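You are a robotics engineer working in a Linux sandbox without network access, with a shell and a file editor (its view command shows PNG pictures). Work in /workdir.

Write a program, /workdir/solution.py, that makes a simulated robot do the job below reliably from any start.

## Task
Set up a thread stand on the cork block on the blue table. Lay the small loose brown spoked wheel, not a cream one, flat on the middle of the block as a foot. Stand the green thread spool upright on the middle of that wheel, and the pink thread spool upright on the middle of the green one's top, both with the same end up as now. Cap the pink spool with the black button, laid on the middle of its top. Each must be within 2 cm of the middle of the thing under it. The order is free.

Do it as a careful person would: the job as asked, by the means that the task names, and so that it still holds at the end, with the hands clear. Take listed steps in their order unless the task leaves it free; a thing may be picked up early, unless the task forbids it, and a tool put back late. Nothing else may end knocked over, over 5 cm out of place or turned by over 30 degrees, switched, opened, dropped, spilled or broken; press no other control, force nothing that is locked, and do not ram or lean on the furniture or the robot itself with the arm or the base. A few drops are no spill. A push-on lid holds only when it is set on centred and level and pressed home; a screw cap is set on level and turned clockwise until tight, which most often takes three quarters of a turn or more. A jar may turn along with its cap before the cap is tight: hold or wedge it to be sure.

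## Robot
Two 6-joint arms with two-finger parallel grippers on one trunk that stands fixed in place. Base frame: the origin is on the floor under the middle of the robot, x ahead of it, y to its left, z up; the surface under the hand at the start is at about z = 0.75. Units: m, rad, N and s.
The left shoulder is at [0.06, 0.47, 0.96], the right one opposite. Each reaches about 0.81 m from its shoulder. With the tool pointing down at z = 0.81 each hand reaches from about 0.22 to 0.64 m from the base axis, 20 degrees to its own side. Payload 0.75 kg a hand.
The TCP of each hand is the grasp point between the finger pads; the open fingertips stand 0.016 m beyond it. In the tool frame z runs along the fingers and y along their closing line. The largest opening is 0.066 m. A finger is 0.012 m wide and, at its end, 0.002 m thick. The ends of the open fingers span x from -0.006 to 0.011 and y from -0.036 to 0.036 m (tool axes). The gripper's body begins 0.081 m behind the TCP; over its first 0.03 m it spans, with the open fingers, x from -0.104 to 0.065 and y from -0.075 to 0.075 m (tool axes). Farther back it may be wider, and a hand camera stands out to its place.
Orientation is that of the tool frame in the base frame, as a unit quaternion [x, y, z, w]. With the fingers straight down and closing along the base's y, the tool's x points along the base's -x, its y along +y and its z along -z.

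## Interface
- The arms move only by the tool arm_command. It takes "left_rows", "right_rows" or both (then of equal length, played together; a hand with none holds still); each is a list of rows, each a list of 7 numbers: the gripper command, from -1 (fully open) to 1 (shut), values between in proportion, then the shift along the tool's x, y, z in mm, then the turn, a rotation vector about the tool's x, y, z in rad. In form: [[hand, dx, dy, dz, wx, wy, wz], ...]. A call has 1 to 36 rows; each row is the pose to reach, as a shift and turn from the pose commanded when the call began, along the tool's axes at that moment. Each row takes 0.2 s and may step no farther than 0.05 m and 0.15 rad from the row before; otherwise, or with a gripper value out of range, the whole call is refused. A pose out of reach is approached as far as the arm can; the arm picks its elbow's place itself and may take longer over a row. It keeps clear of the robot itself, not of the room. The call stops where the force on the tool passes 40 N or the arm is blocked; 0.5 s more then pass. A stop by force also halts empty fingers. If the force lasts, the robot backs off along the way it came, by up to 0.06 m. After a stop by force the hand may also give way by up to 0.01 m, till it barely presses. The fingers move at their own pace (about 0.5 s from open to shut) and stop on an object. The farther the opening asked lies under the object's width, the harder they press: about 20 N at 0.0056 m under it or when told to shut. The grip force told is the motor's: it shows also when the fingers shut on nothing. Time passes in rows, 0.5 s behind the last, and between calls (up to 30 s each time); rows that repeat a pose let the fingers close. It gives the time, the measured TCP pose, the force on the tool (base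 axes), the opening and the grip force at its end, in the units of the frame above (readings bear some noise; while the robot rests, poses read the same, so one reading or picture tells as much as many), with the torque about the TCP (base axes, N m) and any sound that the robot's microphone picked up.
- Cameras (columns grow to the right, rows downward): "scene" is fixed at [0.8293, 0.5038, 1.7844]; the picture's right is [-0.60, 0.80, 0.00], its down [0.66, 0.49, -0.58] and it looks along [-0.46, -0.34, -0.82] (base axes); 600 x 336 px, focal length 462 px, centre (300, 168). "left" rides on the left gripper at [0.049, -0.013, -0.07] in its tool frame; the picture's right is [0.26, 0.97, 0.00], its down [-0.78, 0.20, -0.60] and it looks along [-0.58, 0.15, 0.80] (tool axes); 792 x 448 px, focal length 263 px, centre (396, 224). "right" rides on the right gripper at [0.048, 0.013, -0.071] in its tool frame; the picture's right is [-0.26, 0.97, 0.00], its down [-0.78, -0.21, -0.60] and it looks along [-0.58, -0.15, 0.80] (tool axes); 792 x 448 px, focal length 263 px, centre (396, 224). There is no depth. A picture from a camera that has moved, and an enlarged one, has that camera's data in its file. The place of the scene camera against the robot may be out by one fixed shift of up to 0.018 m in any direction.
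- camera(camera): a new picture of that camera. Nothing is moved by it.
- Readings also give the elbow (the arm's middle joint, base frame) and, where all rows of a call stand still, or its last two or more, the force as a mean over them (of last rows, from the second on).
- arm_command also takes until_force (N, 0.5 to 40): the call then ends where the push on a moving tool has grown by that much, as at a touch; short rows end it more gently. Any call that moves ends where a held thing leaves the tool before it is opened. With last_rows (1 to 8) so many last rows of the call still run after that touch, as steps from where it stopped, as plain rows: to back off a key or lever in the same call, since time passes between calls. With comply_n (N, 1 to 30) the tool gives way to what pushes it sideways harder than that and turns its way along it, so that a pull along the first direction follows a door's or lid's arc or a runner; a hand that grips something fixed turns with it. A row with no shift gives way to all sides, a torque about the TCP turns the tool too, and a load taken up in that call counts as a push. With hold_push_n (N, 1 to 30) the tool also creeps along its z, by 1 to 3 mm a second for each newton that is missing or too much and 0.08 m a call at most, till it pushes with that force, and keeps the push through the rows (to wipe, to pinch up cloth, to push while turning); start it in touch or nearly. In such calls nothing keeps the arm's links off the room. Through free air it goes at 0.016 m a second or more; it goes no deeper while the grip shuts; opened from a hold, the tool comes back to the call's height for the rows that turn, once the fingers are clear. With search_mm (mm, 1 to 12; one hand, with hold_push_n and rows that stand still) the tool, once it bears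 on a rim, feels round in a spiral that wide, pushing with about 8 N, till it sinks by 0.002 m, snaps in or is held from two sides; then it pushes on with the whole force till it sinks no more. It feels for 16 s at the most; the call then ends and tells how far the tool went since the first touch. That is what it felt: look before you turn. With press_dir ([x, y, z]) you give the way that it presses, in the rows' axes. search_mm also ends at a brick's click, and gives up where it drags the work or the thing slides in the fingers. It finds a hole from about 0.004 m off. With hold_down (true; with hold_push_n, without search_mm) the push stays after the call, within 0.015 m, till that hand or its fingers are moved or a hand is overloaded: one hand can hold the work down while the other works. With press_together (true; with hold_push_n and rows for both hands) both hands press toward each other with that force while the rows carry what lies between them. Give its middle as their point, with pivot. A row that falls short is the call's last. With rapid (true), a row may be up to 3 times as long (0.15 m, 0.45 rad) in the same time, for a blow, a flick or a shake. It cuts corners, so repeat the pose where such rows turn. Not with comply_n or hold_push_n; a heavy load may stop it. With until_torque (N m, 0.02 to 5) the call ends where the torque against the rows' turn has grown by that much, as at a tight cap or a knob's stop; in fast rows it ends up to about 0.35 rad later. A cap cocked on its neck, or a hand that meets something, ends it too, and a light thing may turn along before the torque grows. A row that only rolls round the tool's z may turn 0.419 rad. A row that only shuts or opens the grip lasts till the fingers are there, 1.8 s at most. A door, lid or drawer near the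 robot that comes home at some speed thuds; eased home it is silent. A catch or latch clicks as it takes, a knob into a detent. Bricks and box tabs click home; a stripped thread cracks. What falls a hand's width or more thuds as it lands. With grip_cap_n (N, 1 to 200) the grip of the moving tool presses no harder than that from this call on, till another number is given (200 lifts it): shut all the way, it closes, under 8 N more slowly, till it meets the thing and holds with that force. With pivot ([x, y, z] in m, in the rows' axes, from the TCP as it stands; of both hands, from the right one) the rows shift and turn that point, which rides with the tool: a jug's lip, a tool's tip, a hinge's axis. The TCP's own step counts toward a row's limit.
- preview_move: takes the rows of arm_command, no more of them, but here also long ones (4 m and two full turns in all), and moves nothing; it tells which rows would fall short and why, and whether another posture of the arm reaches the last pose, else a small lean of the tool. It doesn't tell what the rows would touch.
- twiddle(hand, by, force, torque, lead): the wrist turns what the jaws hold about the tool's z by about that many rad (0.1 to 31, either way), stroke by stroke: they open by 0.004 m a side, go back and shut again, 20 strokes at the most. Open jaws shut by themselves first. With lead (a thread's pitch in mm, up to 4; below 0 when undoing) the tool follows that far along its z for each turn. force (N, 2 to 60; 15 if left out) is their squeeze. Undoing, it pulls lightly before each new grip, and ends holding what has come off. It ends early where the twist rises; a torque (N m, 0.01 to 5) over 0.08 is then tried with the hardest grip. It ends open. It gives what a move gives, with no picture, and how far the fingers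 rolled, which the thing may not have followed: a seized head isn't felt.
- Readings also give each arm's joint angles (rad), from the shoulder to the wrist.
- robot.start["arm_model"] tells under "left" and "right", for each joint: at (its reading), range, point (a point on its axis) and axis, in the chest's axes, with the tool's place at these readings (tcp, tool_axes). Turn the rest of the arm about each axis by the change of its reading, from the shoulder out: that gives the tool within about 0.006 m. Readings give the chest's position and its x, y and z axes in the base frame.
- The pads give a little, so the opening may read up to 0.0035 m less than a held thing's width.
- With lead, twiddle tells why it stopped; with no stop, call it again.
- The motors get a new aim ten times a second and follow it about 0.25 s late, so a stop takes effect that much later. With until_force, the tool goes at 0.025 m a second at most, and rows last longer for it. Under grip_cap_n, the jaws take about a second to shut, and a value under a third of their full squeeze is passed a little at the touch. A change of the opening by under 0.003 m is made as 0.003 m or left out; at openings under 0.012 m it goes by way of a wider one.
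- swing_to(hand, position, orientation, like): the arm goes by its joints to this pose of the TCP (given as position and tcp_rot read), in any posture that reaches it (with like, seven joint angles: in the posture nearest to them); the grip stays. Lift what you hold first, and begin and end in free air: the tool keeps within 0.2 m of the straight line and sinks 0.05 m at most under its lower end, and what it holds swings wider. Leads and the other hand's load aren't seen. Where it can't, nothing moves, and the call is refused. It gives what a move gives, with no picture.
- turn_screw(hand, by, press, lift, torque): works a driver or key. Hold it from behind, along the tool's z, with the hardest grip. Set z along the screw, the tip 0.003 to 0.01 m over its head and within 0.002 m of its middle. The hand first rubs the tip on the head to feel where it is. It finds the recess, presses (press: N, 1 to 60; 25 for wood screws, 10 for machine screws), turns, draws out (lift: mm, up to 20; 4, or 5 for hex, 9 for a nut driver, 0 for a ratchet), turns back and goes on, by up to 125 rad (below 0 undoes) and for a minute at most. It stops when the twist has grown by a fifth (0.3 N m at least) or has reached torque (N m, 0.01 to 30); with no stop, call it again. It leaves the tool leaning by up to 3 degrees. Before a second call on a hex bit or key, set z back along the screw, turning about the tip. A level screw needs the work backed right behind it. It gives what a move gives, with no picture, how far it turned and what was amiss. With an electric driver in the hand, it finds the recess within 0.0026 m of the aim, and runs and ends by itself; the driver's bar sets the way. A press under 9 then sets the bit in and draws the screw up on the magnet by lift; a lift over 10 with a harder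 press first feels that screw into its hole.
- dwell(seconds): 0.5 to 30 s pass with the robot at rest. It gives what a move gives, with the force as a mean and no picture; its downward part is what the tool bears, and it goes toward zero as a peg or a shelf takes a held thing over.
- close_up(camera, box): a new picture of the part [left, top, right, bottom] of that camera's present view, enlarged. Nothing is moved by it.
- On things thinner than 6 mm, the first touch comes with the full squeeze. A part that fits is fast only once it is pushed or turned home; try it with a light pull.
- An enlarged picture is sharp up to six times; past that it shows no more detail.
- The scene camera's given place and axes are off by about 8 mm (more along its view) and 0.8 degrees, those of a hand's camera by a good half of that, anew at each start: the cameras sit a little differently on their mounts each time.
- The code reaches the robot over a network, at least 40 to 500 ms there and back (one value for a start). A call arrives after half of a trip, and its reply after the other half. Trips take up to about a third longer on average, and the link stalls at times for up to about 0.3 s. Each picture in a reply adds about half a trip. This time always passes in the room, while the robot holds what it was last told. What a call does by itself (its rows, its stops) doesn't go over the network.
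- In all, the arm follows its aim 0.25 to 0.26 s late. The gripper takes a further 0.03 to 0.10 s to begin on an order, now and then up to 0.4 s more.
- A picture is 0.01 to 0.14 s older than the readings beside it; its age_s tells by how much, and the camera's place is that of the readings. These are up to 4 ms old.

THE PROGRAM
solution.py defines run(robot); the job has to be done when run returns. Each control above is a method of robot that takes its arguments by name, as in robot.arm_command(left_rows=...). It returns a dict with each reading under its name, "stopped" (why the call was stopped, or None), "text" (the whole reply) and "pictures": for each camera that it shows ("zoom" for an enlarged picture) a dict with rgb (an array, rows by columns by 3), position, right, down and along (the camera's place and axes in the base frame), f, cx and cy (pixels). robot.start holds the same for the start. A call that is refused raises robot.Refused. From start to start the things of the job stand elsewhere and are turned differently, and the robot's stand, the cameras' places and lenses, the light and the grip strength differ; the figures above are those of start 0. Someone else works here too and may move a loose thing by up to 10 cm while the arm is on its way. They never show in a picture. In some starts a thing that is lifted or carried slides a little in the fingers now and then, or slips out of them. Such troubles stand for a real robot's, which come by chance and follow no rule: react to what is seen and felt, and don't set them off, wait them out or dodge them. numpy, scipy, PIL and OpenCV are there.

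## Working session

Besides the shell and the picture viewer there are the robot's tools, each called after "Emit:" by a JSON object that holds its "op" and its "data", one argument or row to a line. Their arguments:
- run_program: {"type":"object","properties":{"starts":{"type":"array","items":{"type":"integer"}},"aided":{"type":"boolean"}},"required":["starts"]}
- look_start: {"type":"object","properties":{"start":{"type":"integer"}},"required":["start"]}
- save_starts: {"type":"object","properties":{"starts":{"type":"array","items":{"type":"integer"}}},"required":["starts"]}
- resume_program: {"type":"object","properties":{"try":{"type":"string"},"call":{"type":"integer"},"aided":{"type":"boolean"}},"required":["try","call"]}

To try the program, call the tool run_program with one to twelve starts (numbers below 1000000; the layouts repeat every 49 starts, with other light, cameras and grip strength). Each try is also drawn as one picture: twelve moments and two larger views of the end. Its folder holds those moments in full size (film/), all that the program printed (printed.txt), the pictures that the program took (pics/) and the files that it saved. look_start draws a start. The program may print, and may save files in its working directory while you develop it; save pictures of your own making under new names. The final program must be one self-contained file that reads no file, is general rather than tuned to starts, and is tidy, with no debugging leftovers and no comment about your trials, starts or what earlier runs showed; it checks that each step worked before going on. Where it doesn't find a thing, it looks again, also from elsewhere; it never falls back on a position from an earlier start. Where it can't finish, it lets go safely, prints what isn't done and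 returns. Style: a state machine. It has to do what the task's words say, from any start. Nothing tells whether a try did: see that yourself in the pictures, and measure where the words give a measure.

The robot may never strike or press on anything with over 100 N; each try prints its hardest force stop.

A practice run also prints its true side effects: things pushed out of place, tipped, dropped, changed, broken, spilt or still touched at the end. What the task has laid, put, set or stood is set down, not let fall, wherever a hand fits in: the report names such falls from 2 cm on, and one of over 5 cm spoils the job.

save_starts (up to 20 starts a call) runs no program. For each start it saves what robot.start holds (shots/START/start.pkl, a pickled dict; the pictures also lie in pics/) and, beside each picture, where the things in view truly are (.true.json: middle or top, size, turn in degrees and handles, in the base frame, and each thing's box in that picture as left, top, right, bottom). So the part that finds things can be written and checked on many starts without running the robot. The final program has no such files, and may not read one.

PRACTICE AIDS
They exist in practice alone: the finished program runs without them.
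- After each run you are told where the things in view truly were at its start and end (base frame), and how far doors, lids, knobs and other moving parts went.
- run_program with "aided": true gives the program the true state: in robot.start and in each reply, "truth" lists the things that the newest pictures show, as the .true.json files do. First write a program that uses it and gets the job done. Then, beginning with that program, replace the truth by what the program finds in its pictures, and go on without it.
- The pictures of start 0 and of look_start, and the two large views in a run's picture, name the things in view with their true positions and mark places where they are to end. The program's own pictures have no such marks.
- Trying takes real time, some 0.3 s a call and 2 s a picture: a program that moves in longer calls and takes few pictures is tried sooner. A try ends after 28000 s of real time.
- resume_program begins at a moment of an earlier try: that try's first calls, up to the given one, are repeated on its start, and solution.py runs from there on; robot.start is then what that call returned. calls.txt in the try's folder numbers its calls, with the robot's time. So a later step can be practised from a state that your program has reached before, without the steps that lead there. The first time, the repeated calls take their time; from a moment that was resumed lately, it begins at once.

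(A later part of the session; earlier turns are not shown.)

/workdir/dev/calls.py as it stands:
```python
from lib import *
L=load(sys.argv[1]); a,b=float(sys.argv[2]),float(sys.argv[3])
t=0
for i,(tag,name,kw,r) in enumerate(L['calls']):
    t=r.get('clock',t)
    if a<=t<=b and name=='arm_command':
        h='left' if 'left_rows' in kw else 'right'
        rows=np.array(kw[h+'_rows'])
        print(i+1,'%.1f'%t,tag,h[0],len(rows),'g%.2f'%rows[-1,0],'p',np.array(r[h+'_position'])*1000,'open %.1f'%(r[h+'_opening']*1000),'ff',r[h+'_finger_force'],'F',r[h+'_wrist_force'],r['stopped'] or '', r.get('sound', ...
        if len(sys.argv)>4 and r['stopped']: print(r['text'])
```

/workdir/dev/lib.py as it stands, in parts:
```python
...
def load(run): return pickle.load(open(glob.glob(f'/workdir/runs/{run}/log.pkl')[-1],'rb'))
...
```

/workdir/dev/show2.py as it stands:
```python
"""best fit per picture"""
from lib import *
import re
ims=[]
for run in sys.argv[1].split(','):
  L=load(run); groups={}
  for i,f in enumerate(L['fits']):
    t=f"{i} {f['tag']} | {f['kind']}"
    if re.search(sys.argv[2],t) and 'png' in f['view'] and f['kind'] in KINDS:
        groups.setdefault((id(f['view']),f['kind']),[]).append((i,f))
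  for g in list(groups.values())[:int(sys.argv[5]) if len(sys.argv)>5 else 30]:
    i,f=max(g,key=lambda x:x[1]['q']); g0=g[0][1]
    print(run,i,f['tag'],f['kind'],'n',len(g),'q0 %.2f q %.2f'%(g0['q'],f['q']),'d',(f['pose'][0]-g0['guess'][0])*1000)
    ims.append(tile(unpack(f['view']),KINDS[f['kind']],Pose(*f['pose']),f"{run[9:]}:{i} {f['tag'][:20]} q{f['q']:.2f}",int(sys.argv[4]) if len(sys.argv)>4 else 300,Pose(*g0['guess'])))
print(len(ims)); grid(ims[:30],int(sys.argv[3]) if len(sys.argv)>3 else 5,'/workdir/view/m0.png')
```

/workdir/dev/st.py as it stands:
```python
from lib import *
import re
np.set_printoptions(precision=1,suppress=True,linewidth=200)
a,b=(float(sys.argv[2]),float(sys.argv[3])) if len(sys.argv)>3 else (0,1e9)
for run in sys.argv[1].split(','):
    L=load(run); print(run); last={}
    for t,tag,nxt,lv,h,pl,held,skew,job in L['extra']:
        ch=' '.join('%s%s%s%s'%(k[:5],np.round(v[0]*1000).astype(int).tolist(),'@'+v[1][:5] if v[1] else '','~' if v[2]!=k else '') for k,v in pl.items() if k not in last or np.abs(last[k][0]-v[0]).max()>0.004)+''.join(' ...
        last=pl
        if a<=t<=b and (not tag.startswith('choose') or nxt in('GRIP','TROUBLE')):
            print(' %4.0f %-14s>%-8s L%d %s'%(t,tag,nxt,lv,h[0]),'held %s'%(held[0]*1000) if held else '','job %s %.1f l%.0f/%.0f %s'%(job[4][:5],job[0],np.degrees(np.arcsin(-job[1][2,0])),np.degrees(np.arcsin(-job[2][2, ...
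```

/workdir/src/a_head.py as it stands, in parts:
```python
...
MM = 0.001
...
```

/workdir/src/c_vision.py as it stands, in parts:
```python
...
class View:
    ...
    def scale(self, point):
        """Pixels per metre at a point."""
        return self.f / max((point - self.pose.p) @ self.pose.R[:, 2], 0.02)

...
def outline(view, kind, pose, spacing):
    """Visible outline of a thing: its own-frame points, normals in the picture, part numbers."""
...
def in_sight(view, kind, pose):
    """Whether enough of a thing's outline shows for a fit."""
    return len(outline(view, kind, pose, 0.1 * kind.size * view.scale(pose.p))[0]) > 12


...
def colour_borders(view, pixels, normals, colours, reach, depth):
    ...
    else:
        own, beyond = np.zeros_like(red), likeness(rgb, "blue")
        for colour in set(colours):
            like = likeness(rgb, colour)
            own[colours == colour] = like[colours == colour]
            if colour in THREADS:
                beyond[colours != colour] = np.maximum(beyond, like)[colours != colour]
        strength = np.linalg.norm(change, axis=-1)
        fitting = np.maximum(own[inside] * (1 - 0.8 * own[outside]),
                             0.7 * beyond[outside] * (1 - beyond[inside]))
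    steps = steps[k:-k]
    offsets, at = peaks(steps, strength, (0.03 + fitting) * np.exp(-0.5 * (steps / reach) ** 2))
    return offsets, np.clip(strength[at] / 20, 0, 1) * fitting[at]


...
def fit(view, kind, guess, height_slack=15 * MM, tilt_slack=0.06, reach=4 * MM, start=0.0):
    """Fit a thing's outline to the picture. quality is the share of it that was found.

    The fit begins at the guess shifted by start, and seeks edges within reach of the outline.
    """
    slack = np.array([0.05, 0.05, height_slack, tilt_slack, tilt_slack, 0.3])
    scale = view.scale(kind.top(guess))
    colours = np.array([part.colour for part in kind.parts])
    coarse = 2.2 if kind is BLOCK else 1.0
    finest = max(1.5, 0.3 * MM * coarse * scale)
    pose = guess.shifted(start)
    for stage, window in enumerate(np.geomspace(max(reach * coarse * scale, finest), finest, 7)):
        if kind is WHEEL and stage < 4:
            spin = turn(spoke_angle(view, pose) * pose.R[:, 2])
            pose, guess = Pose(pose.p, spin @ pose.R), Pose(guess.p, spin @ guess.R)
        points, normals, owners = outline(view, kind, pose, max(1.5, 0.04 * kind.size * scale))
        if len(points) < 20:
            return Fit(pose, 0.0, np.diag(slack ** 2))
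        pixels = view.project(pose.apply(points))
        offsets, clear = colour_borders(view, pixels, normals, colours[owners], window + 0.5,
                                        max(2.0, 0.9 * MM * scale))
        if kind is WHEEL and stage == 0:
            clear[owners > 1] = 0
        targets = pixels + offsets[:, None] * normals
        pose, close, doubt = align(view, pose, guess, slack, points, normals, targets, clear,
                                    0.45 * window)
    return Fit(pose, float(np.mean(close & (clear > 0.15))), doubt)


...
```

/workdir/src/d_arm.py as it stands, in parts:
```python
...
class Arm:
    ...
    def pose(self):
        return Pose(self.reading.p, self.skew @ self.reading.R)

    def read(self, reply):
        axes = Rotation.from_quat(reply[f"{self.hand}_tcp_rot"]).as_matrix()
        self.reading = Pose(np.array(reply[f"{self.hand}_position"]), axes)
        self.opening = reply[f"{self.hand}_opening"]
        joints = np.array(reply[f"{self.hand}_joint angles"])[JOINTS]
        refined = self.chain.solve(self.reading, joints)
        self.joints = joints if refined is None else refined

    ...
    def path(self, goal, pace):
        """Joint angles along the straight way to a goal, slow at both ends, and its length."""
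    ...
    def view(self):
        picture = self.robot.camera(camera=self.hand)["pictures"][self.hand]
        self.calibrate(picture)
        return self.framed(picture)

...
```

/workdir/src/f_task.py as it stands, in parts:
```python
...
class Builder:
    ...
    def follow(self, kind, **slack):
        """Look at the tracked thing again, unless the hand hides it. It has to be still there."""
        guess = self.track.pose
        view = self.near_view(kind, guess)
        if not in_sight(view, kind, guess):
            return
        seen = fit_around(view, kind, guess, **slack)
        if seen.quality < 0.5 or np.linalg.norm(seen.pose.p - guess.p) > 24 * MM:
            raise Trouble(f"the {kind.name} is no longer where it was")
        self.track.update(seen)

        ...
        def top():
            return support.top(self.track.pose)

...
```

Emit:
{"op": "run_program", "data": {
  "starts": [5,1,3,4,6,7,10,11,14,15,16,17]
}}

```text
start 5: the program ran to its end; ended at 377 s after 192 calls; force stops 0; side effects: none; picture: runs/011_start5/film.png
truly, at the start (base frame, m): spare wheel middle [0.303, 0.026, 0.751], turned 174.0 degrees; sanding block middle [0.52, -0.021, 0.765], turned 60.0 degrees; thread spool middle [0.54, 0.096, 0.771], turned -179.0 degrees; thread spool middle [0.342, -0.09, 0.771], turned -17.0 degrees; button middle [0.52, -0.152, 0.752], turned -151.0 degrees; button middle [0.5, -0.227, 0.752], turned -90.0 degrees; display base middle [0.655, -0.155, 0.756], turned -90.0 degrees
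truly, at the end (base frame, m): spare wheel middle [0.519, -0.021, 0.781], turned -40.0 degrees; sanding block middle [0.52, -0.021, 0.765], turned 61.0 degrees; thread spool middle [0.519, -0.02, 0.804], turned -171.0 degrees; thread spool middle [0.519, -0.02, 0.847], turned -57.0 degrees; button middle [0.518, -0.022, 0.87], turned -161.0 degrees; kitchen scale tare button middle [0.634, -0.585, 0.909], slid to -0.0 (shut 0.0, open 0.002); button middle [0.5, -0.227, 0.752], turned -90.0 degrees
truly, parts that move: kitchen scale tare button slides from 0 (shut) to 2 (open) mm: -0 at the start, -0 to -0 on the way, -0 at the end
CARRY: the right arm was stopped: stopped in row 16 (right hand): the held thing left the tool; the commanded pose is now the measured one
Off the middle: brown wheel 0.3 mm
Off the middle: brown wheel 0.3 mm, green spool 1.5 mm
Off the middle: brown wheel 0.3 mm, green spool 0.8 mm, pink spool 1.6 mm
Off the middle: brown wheel 0.3 mm, green spool 0.8 mm, pink spool 1.0 mm, black button 3.3 mm
The thread stand is built.

start 1: the program ran to its end; ended at 380 s after 207 calls; force stops 0; side effects: none; picture: runs/011_start1/film.png
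truly, at the start (base frame, m): spare wheel middle [0.426, 0.098, 0.751], turned 177.0 degrees; sanding block middle [0.418, 0.19, 0.765], turned 56.0 degrees; thread spool middle [0.402, 0.4, 0.771], turned -157.0 degrees; thread spool middle [0.365, 0.023, 0.771], turned 146.0 degrees; button middle [0.421, -0.032, 0.752], turned -100.0 degrees; button middle [0.4, -0.078, 0.752], turned -90.0 degrees; side panel middle [0.635, 0.44, 0.807], turned 18.0 degrees; front bumper middle [0.543, 0.327, 0.751], turned -12.0 degrees; rear bumper middle [0.567, 0.36, 0.751], turned -49.0 degrees; hub disc middle [0.586, 0.383, 0.751], turned -25.0 degrees; windscreen frame middle [0.635, 0.468, 0.789], turned 108.0 degrees; hub disc middle [0.594, 0.322, 0.751], turned -132.0 degrees; dashboard middle [0.616, 0.391, 0.751], turned -109.0 degrees; steering wheel middle [0.638, 0.454, 0.771], turned 108.0 degrees; side panel middle [0.63, 0.456, 0.757], turned 18.0 degrees; bulkhead middle [0.658, 0.448, 0.78], turned 108.0 degrees
truly, at the end (base frame, m): spare wheel middle [0.417, 0.192, 0.781], turned -176.0 degrees; sanding block middle [0.418, 0.19, 0.765], turned 56.0 degrees; thread spool middle [0.418, 0.191, 0.804], turned 162.0 degrees; thread spool middle [0.418, 0.191, 0.847], turned 167.0 degrees; button middle [0.418, 0.191, 0.87], turned -84.0 degrees; kitchen scale tare button middle [0.534, -0.685, 0.909], slid to -0.0 (shut 0.0, open 0.002); kitchen scale middle [0.62, -0.63, 0.899], turned -90.0 degrees; front bumper middle [0.543, 0.327, 0.751], turned -12.0 degrees; rear bumper middle [0.567, 0.36, 0.751], turned -49.0 degrees; side panel middle [0.635, 0.44, 0.807], turned 18.0 degrees; hub disc middle [0.586, 0.383, 0.751], turned -25.0 degrees
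truly, parts that move: kitchen scale tare button slides from 0 (shut) to 2 (open) mm: -0 at the start, -0 to -0 on the way, -0 at the end
Off the middle: brown wheel 0.4 mm
GRIP: the green spool is no longer where it was
Off the middle: brown wheel 0.8 mm
Off the middle: brown wheel 0.8 mm, green spool 1.0 mm
SET_DOWN: the green spool is no longer where it was
Off the middle: brown wheel 0.8 mm, green spool 0.7 mm, pink spool 1.2 mm
Off the middle: brown wheel 0.8 mm, green spool 0.7 mm, pink spool 1.1 mm, black button 0.9 mm
The thread stand is built.

start 3: the program ran to its end; ended at 329 s after 172 calls; force stops 0; side effects: none; picture: runs/011_start3/film.png
truly, at the start (base frame, m): spare wheel middle [0.454, -0.202, 0.751], turned -29.0 degrees; sanding block middle [0.475, -0.028, 0.765], turned -118.0 degrees; thread spool middle [0.371, -0.041, 0.771], turned 18.0 degrees; thread spool middle [0.279, -0.172, 0.771], turned 27.0 degrees; button middle [0.472, -0.263, 0.752], turned -108.0 degrees; button middle [0.45, -0.341, 0.752], turned -90.0 degrees; display base middle [0.605, -0.205, 0.756], turned -90.0 degrees; kitchen scale tare button middle [0.584, -0.635, 0.909], slid to -0.0 (shut 0.0, open 0.002); kitchen scale middle [0.67, -0.58, 0.899], turned -90.0 degrees
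truly, at the end (base frame, m): spare wheel middle [0.474, -0.028, 0.781], turned -17.0 degrees; sanding block middle [0.475, -0.028, 0.765], turned -118.0 degrees; thread spool middle [0.475, -0.028, 0.804], turned 9.0 degrees; thread spool middle [0.474, -0.026, 0.847], turned -28.0 degrees; button middle [0.475, -0.025, 0.87], turned -86.0 degrees; button middle [0.45, -0.341, 0.752], turned -90.0 degrees; kitchen scale tare button middle [0.584, -0.635, 0.909], slid to -0.0 (shut 0.0, open 0.002); kitchen scale middle [0.67, -0.58, 0.899], turned -90.0 degrees
truly, parts that move: kitchen scale tare button slides from 0 (shut) to 2 (open) mm: -0 at the start, -0 to -0 on the way, -0 at the end
Off the middle: brown wheel 1.3 mm
Off the middle: brown wheel 1.3 mm, green spool 0.7 mm
GRIP: the pink spool is no longer where it was
Off the middle: brown wheel 1.3 mm, green spool 0.9 mm
Off the middle: brown wheel 1.3 mm, green spool 0.7 mm, pink spool 2.0 mm
Off the middle: brown wheel 1.3 mm, green spool 0.6 mm, pink spool 2.1 mm, black button 0.9 mm
The thread stand is built.

start 4: the program ran to its end; ended at 284 s after 161 calls; force stops 0; side effects: none; picture: runs/011_start4/film.png
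truly, at the start (base frame, m): spare wheel middle [0.29, 0.165, 0.751], turned -153.0 degrees; sanding block middle [0.539, 0.078, 0.765], turned 96.0 degrees; thread spool middle [0.366, 0.238, 0.771], turned 37.0 degrees; thread spool middle [0.36, 0.063, 0.771], turned -175.0 degrees; button middle [0.475, -0.025, 0.752], turned 177.0 degrees; button middle [0.45, -0.124, 0.752], turned -90.0 degrees; front bumper middle [0.593, 0.277, 0.751], turned -12.0 degrees; rear bumper middle [0.617, 0.31, 0.751], turned -49.0 degrees; plywood sheet middle [0.675, -0.085, 0.751], turned -8.0 degrees; hub disc middle [0.636, 0.333, 0.751], turned -25.0 degrees; side panel middle [0.685, 0.39, 0.807], turned 18.0 degrees; axle bar middle [0.633, 0.23, 0.751], turned -80.0 degrees; hub disc middle [0.644, 0.272, 0.751], turned -132.0 degrees; display base middle [0.605, -0.305, 0.756], turned -90.0 degrees; dashboard middle [0.666, 0.341, 0.751], turned -109.0 degrees; hub disc middle [0.716, -0.055, 0.751], turned -8.0 degrees
truly, at the end (base frame, m): spare wheel middle [0.536, 0.079, 0.781], turned -109.0 degrees; sanding block middle [0.539, 0.078, 0.765], turned 96.0 degrees; thread spool middle [0.536, 0.078, 0.804], turned 23.0 degrees; thread spool middle [0.537, 0.078, 0.847], turned -158.0 degrees; button middle [0.537, 0.079, 0.87], turned -171.0 degrees; kitchen scale tare button middle [0.584, -0.735, 0.909], slid to -0.0 (shut 0.0, open 0.002)
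truly, parts that move: kitchen scale tare button slides from 0 (shut) to 2 (open) mm: -0 at the start, -0 to -0 on the way, -0 at the end
Off the middle: brown wheel 1.7 mm
Off the middle: brown wheel 1.7 mm, green spool 0.9 mm
Off the middle: brown wheel 1.7 mm, green spool 1.5 mm, pink spool 1.0 mm
Off the middle: brown wheel 1.7 mm, green spool 1.5 mm, pink spool 1.1 mm, black button 0.8 mm
The thread stand is built.

start 6: the program ran to its end; ended at 262 s after 160 calls; force stops 0; side effects: none; picture: runs/011_start6/film.png
truly, at the start (base frame, m): spare wheel middle [0.248, -0.003, 0.751], turned 47.0 degrees; sanding block middle [0.465, -0.036, 0.765], turned 29.0 degrees; thread spool middle [0.362, 0.016, 0.771], turned 98.0 degrees; thread spool middle [0.431, -0.164, 0.771], turned -56.0 degrees; button middle [0.421, -0.247, 0.752], turned 96.0 degrees; button middle [0.4, -0.32, 0.752], turned -90.0 degrees; display base middle [0.555, -0.305, 0.756], turned -90.0 degrees; spoked wheel middle [0.604, 0.168, 0.751], turned 6.0 degrees; axle bar middle [0.583, 0.23, 0.751], turned -80.0 degrees; front bumper middle [0.543, 0.277, 0.751], turned -12.0 degrees; nose panel middle [0.612, 0.24, 0.751], turned -101.0 degrees; plywood sheet middle [0.625, -0.085, 0.751], turned -8.0 degrees; hub disc middle [0.594, 0.272, 0.751], turned -132.0 degrees; spoked wheel middle [0.653, 0.168, 0.751], turned 10.0 degrees; floor plate middle [0.647, 0.201, 0.754], turned -123.0 degrees; seat side middle [0.642, 0.224, 0.751], turned -68.0 degrees
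truly, at the end (base frame, m): spare wheel middle [0.464, -0.035, 0.781], turned -50.0 degrees; sanding block middle [0.465, -0.036, 0.765], turned 29.0 degrees; thread spool middle [0.465, -0.034, 0.804], turned 88.0 degrees; thread spool middle [0.466, -0.034, 0.847], turned -48.0 degrees; button middle [0.466, -0.034, 0.87], turned 97.0 degrees; button middle [0.4, -0.32, 0.752], turned -90.0 degrees; display base middle [0.555, -0.305, 0.756], turned -90.0 degrees; kitchen scale middle [0.62, -0.68, 0.899], turned -90.0 degrees; side panel middle [0.635, 0.39, 0.807], turned 18.0 degrees; front bumper middle [0.543, 0.277, 0.751], turned -12.0 degrees; rear bumper middle [0.567, 0.31, 0.751], turned -49.0 degrees
Off the middle: brown wheel 2.1 mm
Off the middle: brown wheel 2.1 mm, green spool 1.2 mm
Off the middle: brown wheel 2.1 mm, green spool 1.0 mm, pink spool 0.5 mm
Off the middle: brown wheel 2.1 mm, green spool 1.0 mm, pink spool 0.5 mm, black button 0.4 mm
The thread stand is built.

start 7: the program ran to its end; ended at 386 s after 218 calls; force stops 0; side effects: none; picture: runs/011_start7/film.png
truly, at the start (base frame, m): spare wheel middle [0.26, 0.286, 0.751], turned 65.0 degrees; sanding block middle [0.444, 0.24, 0.765], turned 121.0 degrees; thread spool middle [0.28, 0.23, 0.771], turned 91.0 degrees; thread spool middle [0.361, 0.078, 0.771], turned 68.0 degrees; button middle [0.42, -0.016, 0.752], turned 106.0 degrees; button middle [0.4, -0.066, 0.752], turned -90.0 degrees; front bumper middle [0.543, 0.377, 0.751], turned -12.0 degrees; rear bumper middle [0.567, 0.41, 0.751], turned -49.0 degrees; side panel middle [0.635, 0.49, 0.807], turned 18.0 degrees; hub disc middle [0.586, 0.433, 0.751], turned -25.0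 degrees; hub disc middle [0.594, 0.372, 0.751], turned -132.0 degrees; display base middle [0.555, -0.205, 0.756], turned -90.0 degrees; axle bar middle [0.583, 0.33, 0.751], turned -80.0 degrees; dashboard middle [0.616, 0.441, 0.751], turned -109.0 degrees; windscreen frame middle [0.635, 0.518, 0.789], turned 108.0 degrees; plywood sheet middle [0.625, 0.015, 0.751], turned -8.0 degrees
truly, at the end (base frame, m): spare wheel middle [0.444, 0.239, 0.781], turned 92.0 degrees; sanding block middle [0.444, 0.24, 0.765], turned 121.0 degrees; thread spool middle [0.443, 0.239, 0.804], turned 121.0 degrees; thread spool middle [0.442, 0.238, 0.847], turned 89.0 degrees; button middle [0.442, 0.238, 0.87], turned 129.0 degrees; kitchen scale tare button middle [0.534, -0.635, 0.909], slid to -0.0 (shut 0.0, open 0.002); kitchen scale middle [0.62, -0.58, 0.899], turned -90.0 degrees; front bumper middle [0.543, 0.377, 0.751], turned -12.0 degrees; rear bumper middle [0.567, 0.41, 0.751], turned -49.0 degrees; hub disc middle [0.586, 0.433, 0.751], turned -25.0 degrees; side panel middle [0.635, 0.49, 0.807], turned 18.0 degrees; plywood trial strip middle [0.505, -0.81, 0.891], turned -90.0 degrees
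truly, parts that move: kitchen scale tare button slides from 0 (shut) to 2 (open) mm: -0 at the start, -0 to -0 on the way, -0 at the end
Off the middle: brown wheel 0.1 mm
SET_DOWN: the brown wheel is no longer where it was
Off the middle: brown wheel 0.1 mm, green spool 1.4 mm
Off the middle: brown wheel 0.1 mm, green spool 0.8 mm, pink spool 2.2 mm
Off the middle: brown wheel 0.1 mm, green spool 0.9 mm, pink spool 2.0 mm, black button 0.1 mm
The thread stand is built.

start 10: the program ran to its end; ended at 270 s after 163 calls; force stops 0; side effects: none; picture: runs/011_start10/film.png
truly, at the start (base frame, m): spare wheel middle [0.374, 0.089, 0.751], turned -178.0 degrees; sanding block middle [0.476, 0.089, 0.765], turned -21.0 degrees; thread spool middle [0.348, 0.143, 0.771], turned 163.0 degrees; thread spool middle [0.36, 0.041, 0.771], turned 132.0 degrees; button middle [0.428, -0.077, 0.752], turned -81.0 degrees; button middle [0.4, -0.138, 0.752], turned -90.0 degrees; front bumper middle [0.543, 0.327, 0.751], turned -12.0 degrees; axle bar middle [0.583, 0.28, 0.751], turned -80.0 degrees; spoked wheel middle [0.604, 0.218, 0.751], turned 6.0 degrees; rear bumper middle [0.567, 0.36, 0.751], turned -49.0 degrees; hub disc middle [0.594, 0.322, 0.751], turned -132.0 degrees; nose panel middle [0.612, 0.29, 0.751], turned -101.0 degrees; floor plate middle [0.647, 0.251, 0.754], turned -123.0 degrees; hub disc middle [0.586, 0.383, 0.751], turned -25.0 degrees; seat side middle [0.642, 0.274, 0.751], turned -68.0 degrees; spoked wheel middle [0.653, 0.218, 0.751], turned 10.0 degrees
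truly, at the end (base frame, m): spare wheel middle [0.474, 0.089, 0.781], turned -156.0 degrees; sanding block middle [0.476, 0.089, 0.765], turned -21.0 degrees; thread spool middle [0.476, 0.089, 0.804], turned 158.0 degrees; thread spool middle [0.476, 0.088, 0.847], turned 144.0 degrees; button middle [0.477, 0.087, 0.87], turned -68.0 degrees; kitchen scale tare button middle [0.534, -0.685, 0.909], slid to -0.0 (shut 0.0, open 0.002); kitchen scale middle [0.62, -0.63, 0.899], turned -90.0 degrees; front bumper middle [0.543, 0.327, 0.751], turned -12.0 degrees; rear bumper middle [0.567, 0.36, 0.751], turned -49.0 degrees; wood chip middle [0.528, 0.274, 0.751], turned -102.0 degrees
truly, parts that move: kitchen scale tare button slides from 0 (shut) to 2 (open) mm: -0 at the start, -0 to -0 on the way, -0 at the end
Off the middle: brown wheel 2.3 mm
Off the middle: brown wheel 2.3 mm, green spool 1.2 mm
Off the middle: brown wheel 2.3 mm, green spool 1.2 mm, pink spool 0.1 mm
Off the middle: brown wheel 2.3 mm, green spool 0.9 mm, pink spool 0.3 mm, black button 0.6 mm
The thread stand is built.

start 11: the program ran to its end; ended at 307 s after 179 calls; force stops 0; side effects: none; picture: runs/011_start11/film.png
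truly, at the start (base frame, m): spare wheel middle [0.411, 0.077, 0.751], turned -180.0 degrees; sanding block middle [0.438, 0.254, 0.765], turned -10.0 degrees; thread spool middle [0.247, 0.361, 0.771], turned 80.0 degrees; thread spool middle [0.321, 0.087, 0.771], turned 120.0 degrees; button middle [0.445, 0.026, 0.752], turned -29.0 degrees; button middle [0.4, -0.062, 0.752], turned -90.0 degrees; front bumper middle [0.543, 0.327, 0.751], turned -12.0 degrees; rear bumper middle [0.567, 0.36, 0.751], turned -49.0 degrees; plywood sheet middle [0.625, -0.035, 0.751], turned -8.0 degrees; side panel middle [0.635, 0.44, 0.807], turned 18.0 degrees; hub disc middle [0.586, 0.383, 0.751], turned -25.0 degrees; axle bar middle [0.583, 0.28, 0.751], turned -80.0 degrees; hub disc middle [0.594, 0.322, 0.751], turned -132.0 degrees; dashboard middle [0.616, 0.391, 0.751], turned -109.0 degrees; display base middle [0.555, -0.255, 0.756], turned -90.0 degrees; windscreen frame middle [0.635, 0.468, 0.789], turned 108.0 degrees
truly, at the end (base frame, m): spare wheel middle [0.438, 0.253, 0.781], turned -160.0 degrees; sanding block middle [0.438, 0.253, 0.765], turned -10.0 degrees; thread spool middle [0.44, 0.251, 0.804], turned 81.0 degrees; thread spool middle [0.44, 0.251, 0.847], turned 145.0 degrees; button middle [0.44, 0.25, 0.87], turned -10.0 degrees; kitchen scale tare button middle [0.534, -0.685, 0.909], slid to -0.0 (shut 0.0, open 0.002); kitchen scale middle [0.62, -0.63, 0.899], turned -90.0 degrees; front bumper middle [0.543, 0.327, 0.751], turned -12.0 degrees; rear bumper middle [0.567, 0.36, 0.751], turned -49.0 degrees; side panel middle [0.635, 0.44, 0.807], turned 18.0 degrees; wood chip middle [0.528, 0.274, 0.751], turned -102.0 degrees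; hub disc middle [0.586, 0.383, 0.751], turned -25.0 degrees
truly, parts that move: kitchen scale tare button slides from 0 (shut) to 2 (open) mm: -0 at the start, -0 to -0 on the way, -0 at the end
Off the middle: brown wheel 0.6 mm
Off the middle: brown wheel 0.6 mm, green spool 2.6 mm
GRIP: the pink spool is no longer where it was
Off the middle: brown wheel 0.6 mm, green spool 2.0 mm
Off the middle: brown wheel 0.6 mm, green spool 2.6 mm, pink spool 1.3 mm
Off the middle: brown wheel 0.6 mm, green spool 2.3 mm, pink spool 0.8 mm, black button 0.2 mm
The thread stand is built.

start 14: the program ran to its end; ended at 383 s after 171 calls; force stops 0; side effects: none; picture: runs/011_start14/film.png
truly, at the start (base frame, m): spare wheel middle [0.338, -0.108, 0.751], turned -173.0 degrees; sanding block middle [0.453, -0.024, 0.765], turned -65.0 degrees; thread spool middle [0.347, 0.188, 0.771], turned -14.0 degrees; thread spool middle [0.292, -0.153, 0.771], turned -146.0 degrees; button middle [0.417, -0.225, 0.752], turned 9.0 degrees; button middle [0.4, -0.292, 0.752], turned -90.0 degrees; display base middle [0.555, -0.205, 0.756], turned -90.0 degrees; spoked wheel middle [0.604, 0.268, 0.751], turned 6.0 degrees; plywood sheet middle [0.625, 0.015, 0.751], turned -8.0 degrees; axle bar middle [0.583, 0.33, 0.751], turned -80.0 degrees; hub disc middle [0.666, 0.046, 0.751], turned -8.0 degrees; spoked wheel middle [0.653, 0.268, 0.751], turned 10.0 degrees; nose panel middle [0.612, 0.34, 0.751], turned -101.0 degrees; kitchen scale middle [0.62, -0.58, 0.899], turned -90.0 degrees; floor plate middle [0.647, 0.301, 0.754], turned -123.0 degrees; hub disc middle [0.594, 0.372, 0.751], turned -132.0 degrees
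truly, at the end (base frame, m): spare wheel middle [0.452, -0.024, 0.781], turned -180.0 degrees; sanding block middle [0.453, -0.024, 0.765], turned -65.0 degrees; thread spool middle [0.451, -0.024, 0.804], turned -49.0 degrees; thread spool middle [0.451, -0.024, 0.847], turned 161.0 degrees; button middle [0.452, -0.023, 0.87], turned 23.0 degrees; kitchen scale tare button middle [0.534, -0.635, 0.909], slid to -0.0 (shut 0.0, open 0.002); button middle [0.4, -0.292, 0.752], turned -90.0 degrees; kitchen scale middle [0.62, -0.58, 0.899], turned -90.0 degrees; plywood trial strip middle [0.505, -0.81, 0.891], turned -90.0 degrees
truly, parts that move: kitchen scale tare button slides from 0 (shut) to 2 (open) mm: -0 at the start, -0 to -0 on the way, -0 at the end
Off the middle: brown wheel 0.9 mm
Off the middle: brown wheel 2.8 mm, green spool 1.0 mm
Off the middle: brown wheel 2.8 mm, green spool 2.8 mm, pink spool 0.4 mm
Off the middle: brown wheel 2.8 mm, green spool 2.7 mm, pink spool 0.5 mm, black button 0.5 mm
The thread stand is built.

start 15: the program ran to its end; ended at 307 s after 168 calls; force stops 0; side effects: none; picture: runs/011_start15/film.png
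truly, at the start (base frame, m): spare wheel middle [0.334, -0.106, 0.751], turned 140.0 degrees; sanding block middle [0.479, -0.079, 0.765], turned -85.0 degrees; thread spool middle [0.334, 0.194, 0.771], turned 18.0 degrees; thread spool middle [0.435, -0.179, 0.771], turned 148.0 degrees; button middle [0.419, -0.258, 0.752], turned -58.0 degrees; button middle [0.4, -0.306, 0.752], turned -90.0 degrees; display base middle [0.555, -0.255, 0.756], turned -90.0 degrees; spoked wheel middle [0.604, 0.218, 0.751], turned 6.0 degrees; axle bar middle [0.583, 0.28, 0.751], turned -80.0 degrees; front bumper middle [0.543, 0.327, 0.751], turned -12.0 degrees; plywood sheet middle [0.625, -0.035, 0.751], turned -8.0 degrees; nose panel middle [0.612, 0.29, 0.751], turned -101.0 degrees; spoked wheel middle [0.653, 0.218, 0.751], turned 10.0 degrees; hub disc middle [0.666, -0.004, 0.751], turned -8.0 degrees; hub disc middle [0.594, 0.322, 0.751], turned -132.0 degrees; floor plate middle [0.647, 0.251, 0.754], turned -123.0 degrees
truly, at the end (base frame, m): spare wheel middle [0.473, -0.076, 0.781], turned 131.0 degrees; sanding block middle [0.474, -0.075, 0.765], turned -85.0 degrees; thread spool middle [0.475, -0.075, 0.804], turned 68.0 degrees; thread spool middle [0.476, -0.076, 0.847], turned 154.0 degrees; button middle [0.476, -0.075, 0.87], turned -45.0 degrees; button middle [0.4, -0.306, 0.752], turned -90.0 degrees; kitchen scale middle [0.62, -0.63, 0.899], turned -90.0 degrees
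truly, parts that move: kitchen scale tare button slides from 0 (shut) to 2 (open) mm: -0 at the start, -0 to -0 on the way, -0 at the end
Off the middle: brown wheel 0.9 mm
Off the middle: brown wheel 1.7 mm, green spool 3.0 mm
Off the middle: brown wheel 1.7 mm, green spool 2.6 mm, pink spool 1.2 mm
Off the middle: brown wheel 1.7 mm, green spool 2.5 mm, pink spool 0.8 mm, black button 0.5 mm
The thread stand is built.

start 16: the program ran to its end; ended at 277 s after 162 calls; force stops 0; side effects: none; picture: runs/011_start16/film.png
truly, at the start (base frame, m): spare wheel middle [0.303, -0.226, 0.751], turned -24.0 degrees; sanding block middle [0.489, -0.009, 0.765], turned -137.0 degrees; thread spool middle [0.299, -0.081, 0.771], turned -25.0 degrees; thread spool middle [0.461, -0.182, 0.771], turned 150.0 degrees; button middle [0.467, -0.265, 0.752], turned -148.0 degrees; button middle [0.45, -0.352, 0.752], turned -90.0 degrees; display base middle [0.605, -0.255, 0.756], turned -90.0 degrees; kitchen scale tare button middle [0.584, -0.685, 0.909], slid to -0.0 (shut 0.0, open 0.002)
truly, at the end (base frame, m): spare wheel middle [0.489, -0.008, 0.781], turned -69.0 degrees; sanding block middle [0.489, -0.009, 0.765], turned -136.0 degrees; thread spool middle [0.489, -0.008, 0.804], turned -53.0 degrees; thread spool middle [0.49, -0.007, 0.847], turned 160.0 degrees; button middle [0.489, -0.006, 0.87], turned -159.0 degrees; button middle [0.45, -0.352, 0.752], turned -90.0 degrees; kitchen scale tare button middle [0.584, -0.685, 0.909], slid to -0.0 (shut 0.0, open 0.002)
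truly, parts that move: kitchen scale tare button slides from 0 (shut) to 2 (open) mm: -0 at the start, -0 to -0 on the way, -0 at the end
Off the middle: brown wheel 0.6 mm
Off the middle: brown wheel 0.6 mm, green spool 0.6 mm
Off the middle: brown wheel 0.6 mm, green spool 0.2 mm, pink spool 1.0 mm
Off the middle: brown wheel 0.6 mm, green spool 0.3 mm, pink spool 0.8 mm, black button 1.6 mm
The thread stand is built.

start 17: the program ran to its end; ended at 324 s after 196 calls; force stops 0; side effects: none; picture: runs/011_start17/film.png
truly, at the start (base frame, m): spare wheel middle [0.227, 0.031, 0.751], turned -8.0 degrees; sanding block middle [0.493, -0.068, 0.765], turned -95.0 degrees; thread spool middle [0.381, 0.099, 0.771], turned -16.0 degrees; thread spool middle [0.489, -0.164, 0.771], turned 93.0 degrees; button middle [0.457, -0.212, 0.752], turned -166.0 degrees; button middle [0.431, -0.28, 0.752], turned -90.0 degrees; display base middle [0.555, -0.305, 0.756], turned -90.0 degrees; front bumper middle [0.543, 0.277, 0.751], turned -12.0 degrees; axle bar middle [0.583, 0.23, 0.751], turned -80.0 degrees; spoked wheel middle [0.604, 0.168, 0.751], turned 6.0 degrees; plywood sheet middle [0.625, -0.085, 0.751], turned -8.0 degrees; hub disc middle [0.594, 0.272, 0.751], turned -132.0 degrees; nose panel middle [0.612, 0.24, 0.751], turned -101.0 degrees; rear bumper middle [0.567, 0.31, 0.751], turned -49.0 degrees; floor plate middle [0.647, 0.201, 0.754], turned -123.0 degrees; spoked wheel middle [0.653, 0.169, 0.751], turned 10.0 degrees
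truly, at the end (base frame, m): spare wheel middle [0.492, -0.068, 0.781], turned -85.0 degrees; sanding block middle [0.493, -0.068, 0.765], turned -95.0 degrees; thread spool middle [0.493, -0.067, 0.804], turned -34.0 degrees; thread spool middle [0.493, -0.068, 0.847], turned 100.0 degrees; button middle [0.493, -0.067, 0.87], turned -161.0 degrees; button middle [0.431, -0.28, 0.752], turned -90.0 degrees; kitchen scale middle [0.62, -0.68, 0.899], turned -90.0 degrees; display base middle [0.555, -0.305, 0.756], turned -90.0 degrees; side panel middle [0.635, 0.39, 0.807], turned 18.0 degrees; front bumper middle [0.543, 0.277, 0.751], turned -12.0 degrees
truly, parts that move: kitchen scale tare button slides from 0 (shut) to 2 (open) mm: -0 at the start, -0 to -0 on the way, -0 at the end
CARRY: the right arm was stopped: stopped in row 18 (right hand): the held thing left the tool; the commanded pose is now the measured one
Off the middle: brown wheel 0.7 mm
Off the middle: brown wheel 0.7 mm, green spool 0.9 mm
Off the middle: brown wheel 0.7 mm, green spool 0.6 mm, pink spool 0.6 mm
Off the middle: brown wheel 0.7 mm, green spool 0.5 mm, pink spool 0.4 mm, black button 0.6 mm
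The thread stand is built.
```

```bash
cd /workdir/dev; python st.py 011_start5,011_start17 30 150 | cut -c1-170; python calls.py 011_start5 55 80;python calls.py 011_start17 50 75; python show2.py 011_start1,011_start7 "^\d+ set_down (pink . green|green . brown)" 6 260 15
```

```text
011_start5
   32 inspect brown >CHOOSE   L1 r   cork [523, -21, 749] brown[310, 28, 749] green[542, 96, 749] pink [349, -86, 749] black[524, -148, 749]
   38 sight brown   >CHOOSE   L1 r   brown[299, 27, 749]
   38 choose brown  >GRIP     L1 r  job brown 6.3 l27/27  
   64 grip brown    >CARRY    L1 r held [ 9. -0. 17.]   -brown
   71 carry brown   >TROUBLE  L1 r held [ 9. -0. 17.]  
   77 recover brown >CHOOSE   L1 r   
   80 inspect brown >CHOOSE   L1 r   cork [516, -19, 748] brown[466, 8, 748]
   99 inspect brown >CHOOSE   L1 l   cork [515, -26, 751]
  103 sight brown   >CHOOSE   L1 l   green[539, 89, 751]
  103 choose brown  >GRIP     L1 l  job brown 9.7 l33/33  
  128 grip brown    >CARRY    L1 l held [ 8.6  0.2 17.2]   -brown
  134 carry brown   >SET_DOWN L1 l held [ 8.7  0.1 16.9]  
  146 set_down brown>RELEASE  L1 l held [ 8.6  0.1 17.1]  
011_start17
   31 inspect brown >CHOOSE   L1 r   cork [490, -64, 753] brown[230, 32, 753] green[380, 99, 753] pink [486, -159, 753] black[455, -206, 753]
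   38 sight brown   >CHOOSE   L1 r   
   38 choose brown  >GRIP     L1 r  job brown 3.5 l15/15  
   68 grip brown    >CARRY    L1 r held [ 6.5  0.  17.4]   -brown
   76 carry brown   >TROUBLE  L1 r held [ 6.5  0.  17.4]  
   82 recover brown >CHOOSE   L1 r   
   86 inspect brown >CHOOSE   L1 r   cork [495, -69, 753]
   92 find brown    >CHOOSE   L1 r   brown[364, -8, 753]
   97 sight brown   >CHOOSE   L1 r   brown[360, -15, 753] green[386, 97, 753]
   97 choose brown  >GRIP     L1 r  job brown 2.0 l15/15  
  126 grip brown    >CARRY    L1 r held [ 7.4  0.1 17.1]   -brown
  132 carry brown   >SET_DOWN L1 r held [ 7.4  0.1 17.1]  
  148 set_down brown>RELEASE  L1 r held [ 7.4  0.  17.3]  
23 55.6 grip brown r 12 g-0.36 p [303.9  22.8 768.8] open 45.0 ff 0.0 F [-2.8, -5.3, -1.4]  
25 58.4 grip brown r 8 g-0.36 p [303.9  26.1 765.5] open 45.0 ff 0.0 F [-2.3, -3.6, -1.2]  
27 60.5 grip brown r 4 g1.00 p [303.9  26.5 765.8] open 29.4 ff 28.5 F [-0.1, 0.9, 1.2]  
29 63.5 grip brown r 9 g1.00 p [304.1  26.7 784.9] open 29.4 ff 28.6 F [2.2, 2.1, -2.0]  
31 66.2 carry brown r 8 g1.00 p [304.1  27.8 821.7] open 29.4 ff 28.1 F [-3.3, -5.0, -2.6]  
32 70.7 carry brown r 20 g1.00 p [521.3  -9.  820.6] open 0.0 ff 21.8 F [11.9, 12.2, 1.4] stopped in row 16 (right hand): the held thing left the tool; the commanded pose is now the measured one 
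33 72.4 recover brown r 4 g-0.36 p [520.8  -9.1 820.3] open 45.3 ff 0.1 F [-5.3, -5.5, -0.5]  
34 73.9 recover brown r 4 g-0.37 p [520.9  -9.1 820.4] open 45.3 ff 0.1 F [-5.2, -4.8, -0.5]  
35 77.2 recover brown r 12 g-0.37 p [518.   -5.7 934. ] open 45.3 ff 0.0 F [-7.1, -6.5, -2.9]  
36 79.7 inspect brown r 9 g-1.00 p [483.9 -56.1 925.6] open 66.0 ff 0.1 F [10.1, 8.9, 0.8]  
21 50.0 grip brown r 12 g-0.36 p [242.9  25.1 829.5] open 45.0 ff 0.0 F [-1.1, -3.6, -0.2]  
23 54.0 grip brown r 13 g-0.36 p [229.7  33.6 787.3] open 45.0 ff 0.0 F [-6.8, -11.8, -0.4]  
25 56.8 grip brown r 9 g-0.36 p [227.1  33.8 774.7] open 45.0 ff 0.1 F [2.8, 4.1, -1.4]  
27 59.1 grip brown r 7 g-0.36 p [227.4  33.8 774. ] open 45.1 ff 0.1 F [-5.2, -12.3, -0.8]  
29 61.4 grip brown r 7 g-0.36 p [225.7  33.1 774.9] open 45.0 ff 0.0 F [-5.1, -9.9, -3.1]  
31 63.7 grip brown r 7 g-0.36 p [225.6  33.8 773.8] open 45.6 ff 2.0 F [4.4, 4.4, 1.9]  
33 65.8 grip brown r 4 g1.00 p [225.8  35.3 773.9] open 29.4 ff 30.7 F [5.8, 9.1, 1.4]  
35 68.5 grip brown r 9 g1.00 p [226.7  35.6 793.8] open 29.3 ff 30.9 F [5.7, 11.9, -1.1]  
37 71.1 carry brown r 8 g1.00 p [226.7  34.9 825.9] open 29.3 ff 31.0 F [-0.1, -2.4, -2.5]  
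011_start1 153 set_down green brown wheel n 1 q0 0.94 q 0.94 d [-0.4   0.5  -1.63]
011_start1 155 set_down green brown wheel n 1 q0 0.91 q 0.91 d [ 0.83 -1.34  0.09]
011_start1 157 set_down green brown wheel n 1 q0 0.91 q 0.91 d [ 0.24 -0.39 -0.29]
011_start1 159 set_down green brown wheel n 1 q0 0.84 q 0.84 d [ 0.29  0.08 -0.29]
011_start1 177 set_down pink green spool n 37 q0 0.50 q 0.51 d [-0.47  1.72  3.87]
011_start1 220 set_down pink green spool n 1 q0 0.81 q 0.81 d [-0.36  0.69 -0.59]
011_start1 222 set_down pink green spool n 1 q0 0.83 q 0.83 d [ 0.33  0.56 -0.16]
011_start1 224 set_down pink green spool n 1 q0 0.83 q 0.83 d [-0.12 -0.2  -0.12]
011_start1 226 set_down pink green spool n 1 q0 0.83 q 0.83 d [-0.11  0.06  0.03]
011_start7 250 set_down green brown wheel n 1 q0 0.91 q 0.91 d [-2.29  2.35 -2.11]
011_start7 252 set_down green brown wheel n 1 q0 0.98 q 0.98 d [ 0.87 -1.1   0.02]
011_start7 254 set_down green brown wheel n 1 q0 0.92 q 0.92 d [ 0.18  0.51 -1.13]
011_start7 289 set_down green brown wheel n 37 q0 0.26 q 0.29 d [13.06  7.46 -0.12]
011_start7 302 set_down green brown wheel n 1 q0 0.94 q 0.94 d [-1.07  0.67 -2.29]
011_start7 304 set_down green brown wheel n 1 q0 0.97 q 0.97 d [-0.42 -0.98 -0.47]
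011_start7 306 set_down green brown wheel n 37 q0 0.70 q 0.70 d [ 0.76  0.8  -0.38]
011_start7 344 set_down green brown wheel n 1 q0 0.78 q 0.78 d [ 0.11 -0.07 -0.45]
011_start7 358 set_down pink green spool n 1 q0 0.86 q 0.86 d [-1.41 -1.19 -0.66]
011_start7 360 set_down pink green spool n 1 q0 0.82 q 0.82 d [0.12 0.13 0.25]
011_start7 362 set_down pink green spool n 1 q0 0.84 q 0.84 d [ 0.03  0.23 -0.36]
011_start7 364 set_down pink green spool n 1 q0 0.84 q 0.84 d [ 0.03  0.04 -0.24]
21
```

View /workdir/view/m0.png

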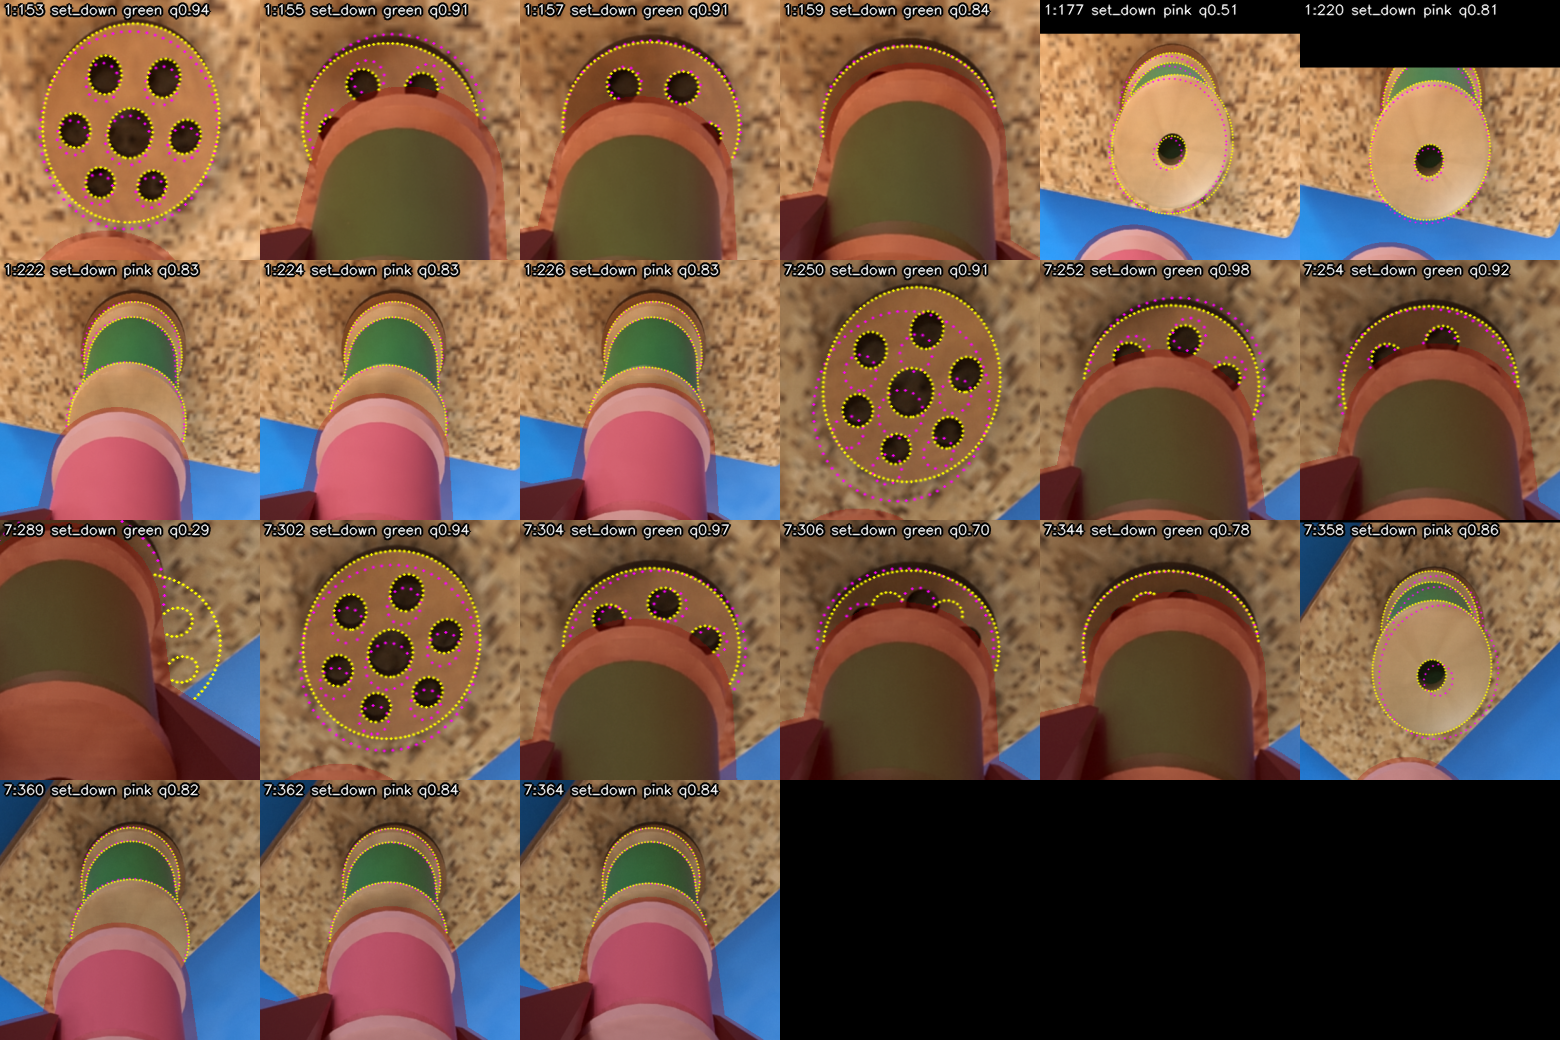

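```bash
cd /workdir && python - <<'E'
p='src/c_vision.py'; s=open(p).read()
s=s.replace("return len(outline(view, kind, pose, 0.1 * kind.size * view.scale(pose.p))[0]) > 12","return len(outline(view, kind, pose, MM * view.scale(kind.top(pose)))[0]) > 42")
s=s.replace('"""Whether enough of a thing\'s outline shows for a fit."""','"""Whether enough millimetres of a thing\'s outline show for a fit."""')
s=s.replace("own[inside] * (1 - 0.8 * own[outside])","own[inside] * (1 - 0.7 * own[outside])")
s=s.replace("        if len(points) < 20:\n","        if len(points) < 30:\n")
open(p,'w').write(s)
p='src/f_task.py'; s=open(p).read()
s=s.replace("if seen.quality < 0.5 or np.linalg","if seen.quality < 0.42 or np.linalg")
open(p,'w').write(s)
E
cd dev; cat > slips.py <<'E'
from lib import *
import os
for d in sorted(glob.glob('/workdir/runs/'+sys.argv[1])):
    run=os.path.basename(d); L=load(run); out=[]; last=None
    for t,tag,nxt,lv,h,pl,held,skew,job in L['extra']:
        if tag.startswith(('grip','carry','set_down')) and held:
            if last is not None and not tag.startswith('grip'):
                dp=(held[0]-last[0])*1000; da=np.degrees(np.arccos(np.clip(held[1][:,2]@last[1][:,2],-1,1)))
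                if np.linalg.norm(dp)>1.2 or da>3: out.append('%s t%.0f %s %.0fdeg'%(tag,t,dp.round(1),da))
            if nxt=='TROUBLE': out.append('%s t%.0f TROUBLE'%(tag,t))
            last=held
    if out: print(run,'; '.join(out))
E
python slips.py '01[01]*'; python slips.py '009*' | cut -c1-300; python st.py 011_start15 | cut -c1-150 | grep -E "cork \[|job|set_down"
```

```text
010_start13 carry pink t204 [-1.7 -0.   1.1] 3deg
010_start19 carry black t311 [ 0.6  0.3 -1.7] 1deg; set_down black t323 [-0.6 -0.2  1.6] 1deg
010_start2 grip black t240 TROUBLE
010_start23 carry black t455 [ 0.6  0.2 -1.6] 1deg
010_start30 carry green t128 [-0.4  0.  -1.2] 4deg
011_start1 set_down pink t227 TROUBLE
011_start11 set_down green t144 [ 1.4 -0.4 -4. ] 1deg
011_start16 carry black t251 [-0.4 -0.1  1.5] 1deg
011_start17 carry brown t76 TROUBLE
011_start5 carry brown t71 TROUBLE; set_down black t360 [-0.9 -0.2  3.1] 1deg
011_start7 set_down green t152 TROUBLE
009_start2 carry green t122 [ 1.2 -0.3  0.4] 6deg; grip black t386 TROUBLE; grip black t460 TROUBLE; grip black t513 TROUBLE
009_start5 set_down black t336 TROUBLE
009_start8 carry black t289 [ 2.1  0.3 -2.4] 1deg
009_start9 carry brown t69 TROUBLE; carry brown t125 TROUBLE; set_down green t259 TROUBLE; set_down green t319 TROUBLE; set_down green t379 TROUBLE; set_down green t442 TROUBLE; set_down green t504 TROUBLE; set_down green t564 TROUBLE; set_down green t623 TROUBLE; set_down green t682 TROUBLE; set_do
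   13 prepare       >CHOOSE   L1 l   cork [458, -72, 750] brown[315, -99, 750] green[316, 198, 750] pink [415, -170, 750] black[398, -249, 750]
   28 inspect brown >CHOOSE   L1 r   cork [477, -87, 745] brown[333, -115, 745] green[335, 182, 745] pink [433, -185, 745] black[417, -264, 745]
   33 choose brown  >GRIP     L1 r  job brown 0.9 l8/8  
   79 set_down brown>RELEASE  L1 r held [ 5.5 -0.  17. ]  
   91 inspect brown >CHOOSE   L2 r   cork [476, -81, 748] brown[475, -82, 778]@cork 
  108 inspect green >CHOOSE   L2 l   cork [480, -78, 748]
  115 choose green  >GRIP     L2 l  job green 6.4 l38/38  
  164 set_down green>RELEASE  L2 l held [20.4 -0.2 33.8]  
  174 inspect green >CHOOSE   L3 l   cork [476, -77, 746] brown[474, -77, 776]@cork  green[477, -78, 779]@brown
  198 choose pink   >GRIP     L3 r  job pink  0.2 l15/15  
  236 set_down pink >RELEASE  L3 r held [ 9.6 -0.  38.9]  
  252 choose black  >GRIP     L4 r  job black 1.8 l15/15  
  292 set_down black>RELEASE  L4 r held [ 7.6  0.1 16.2]  
```

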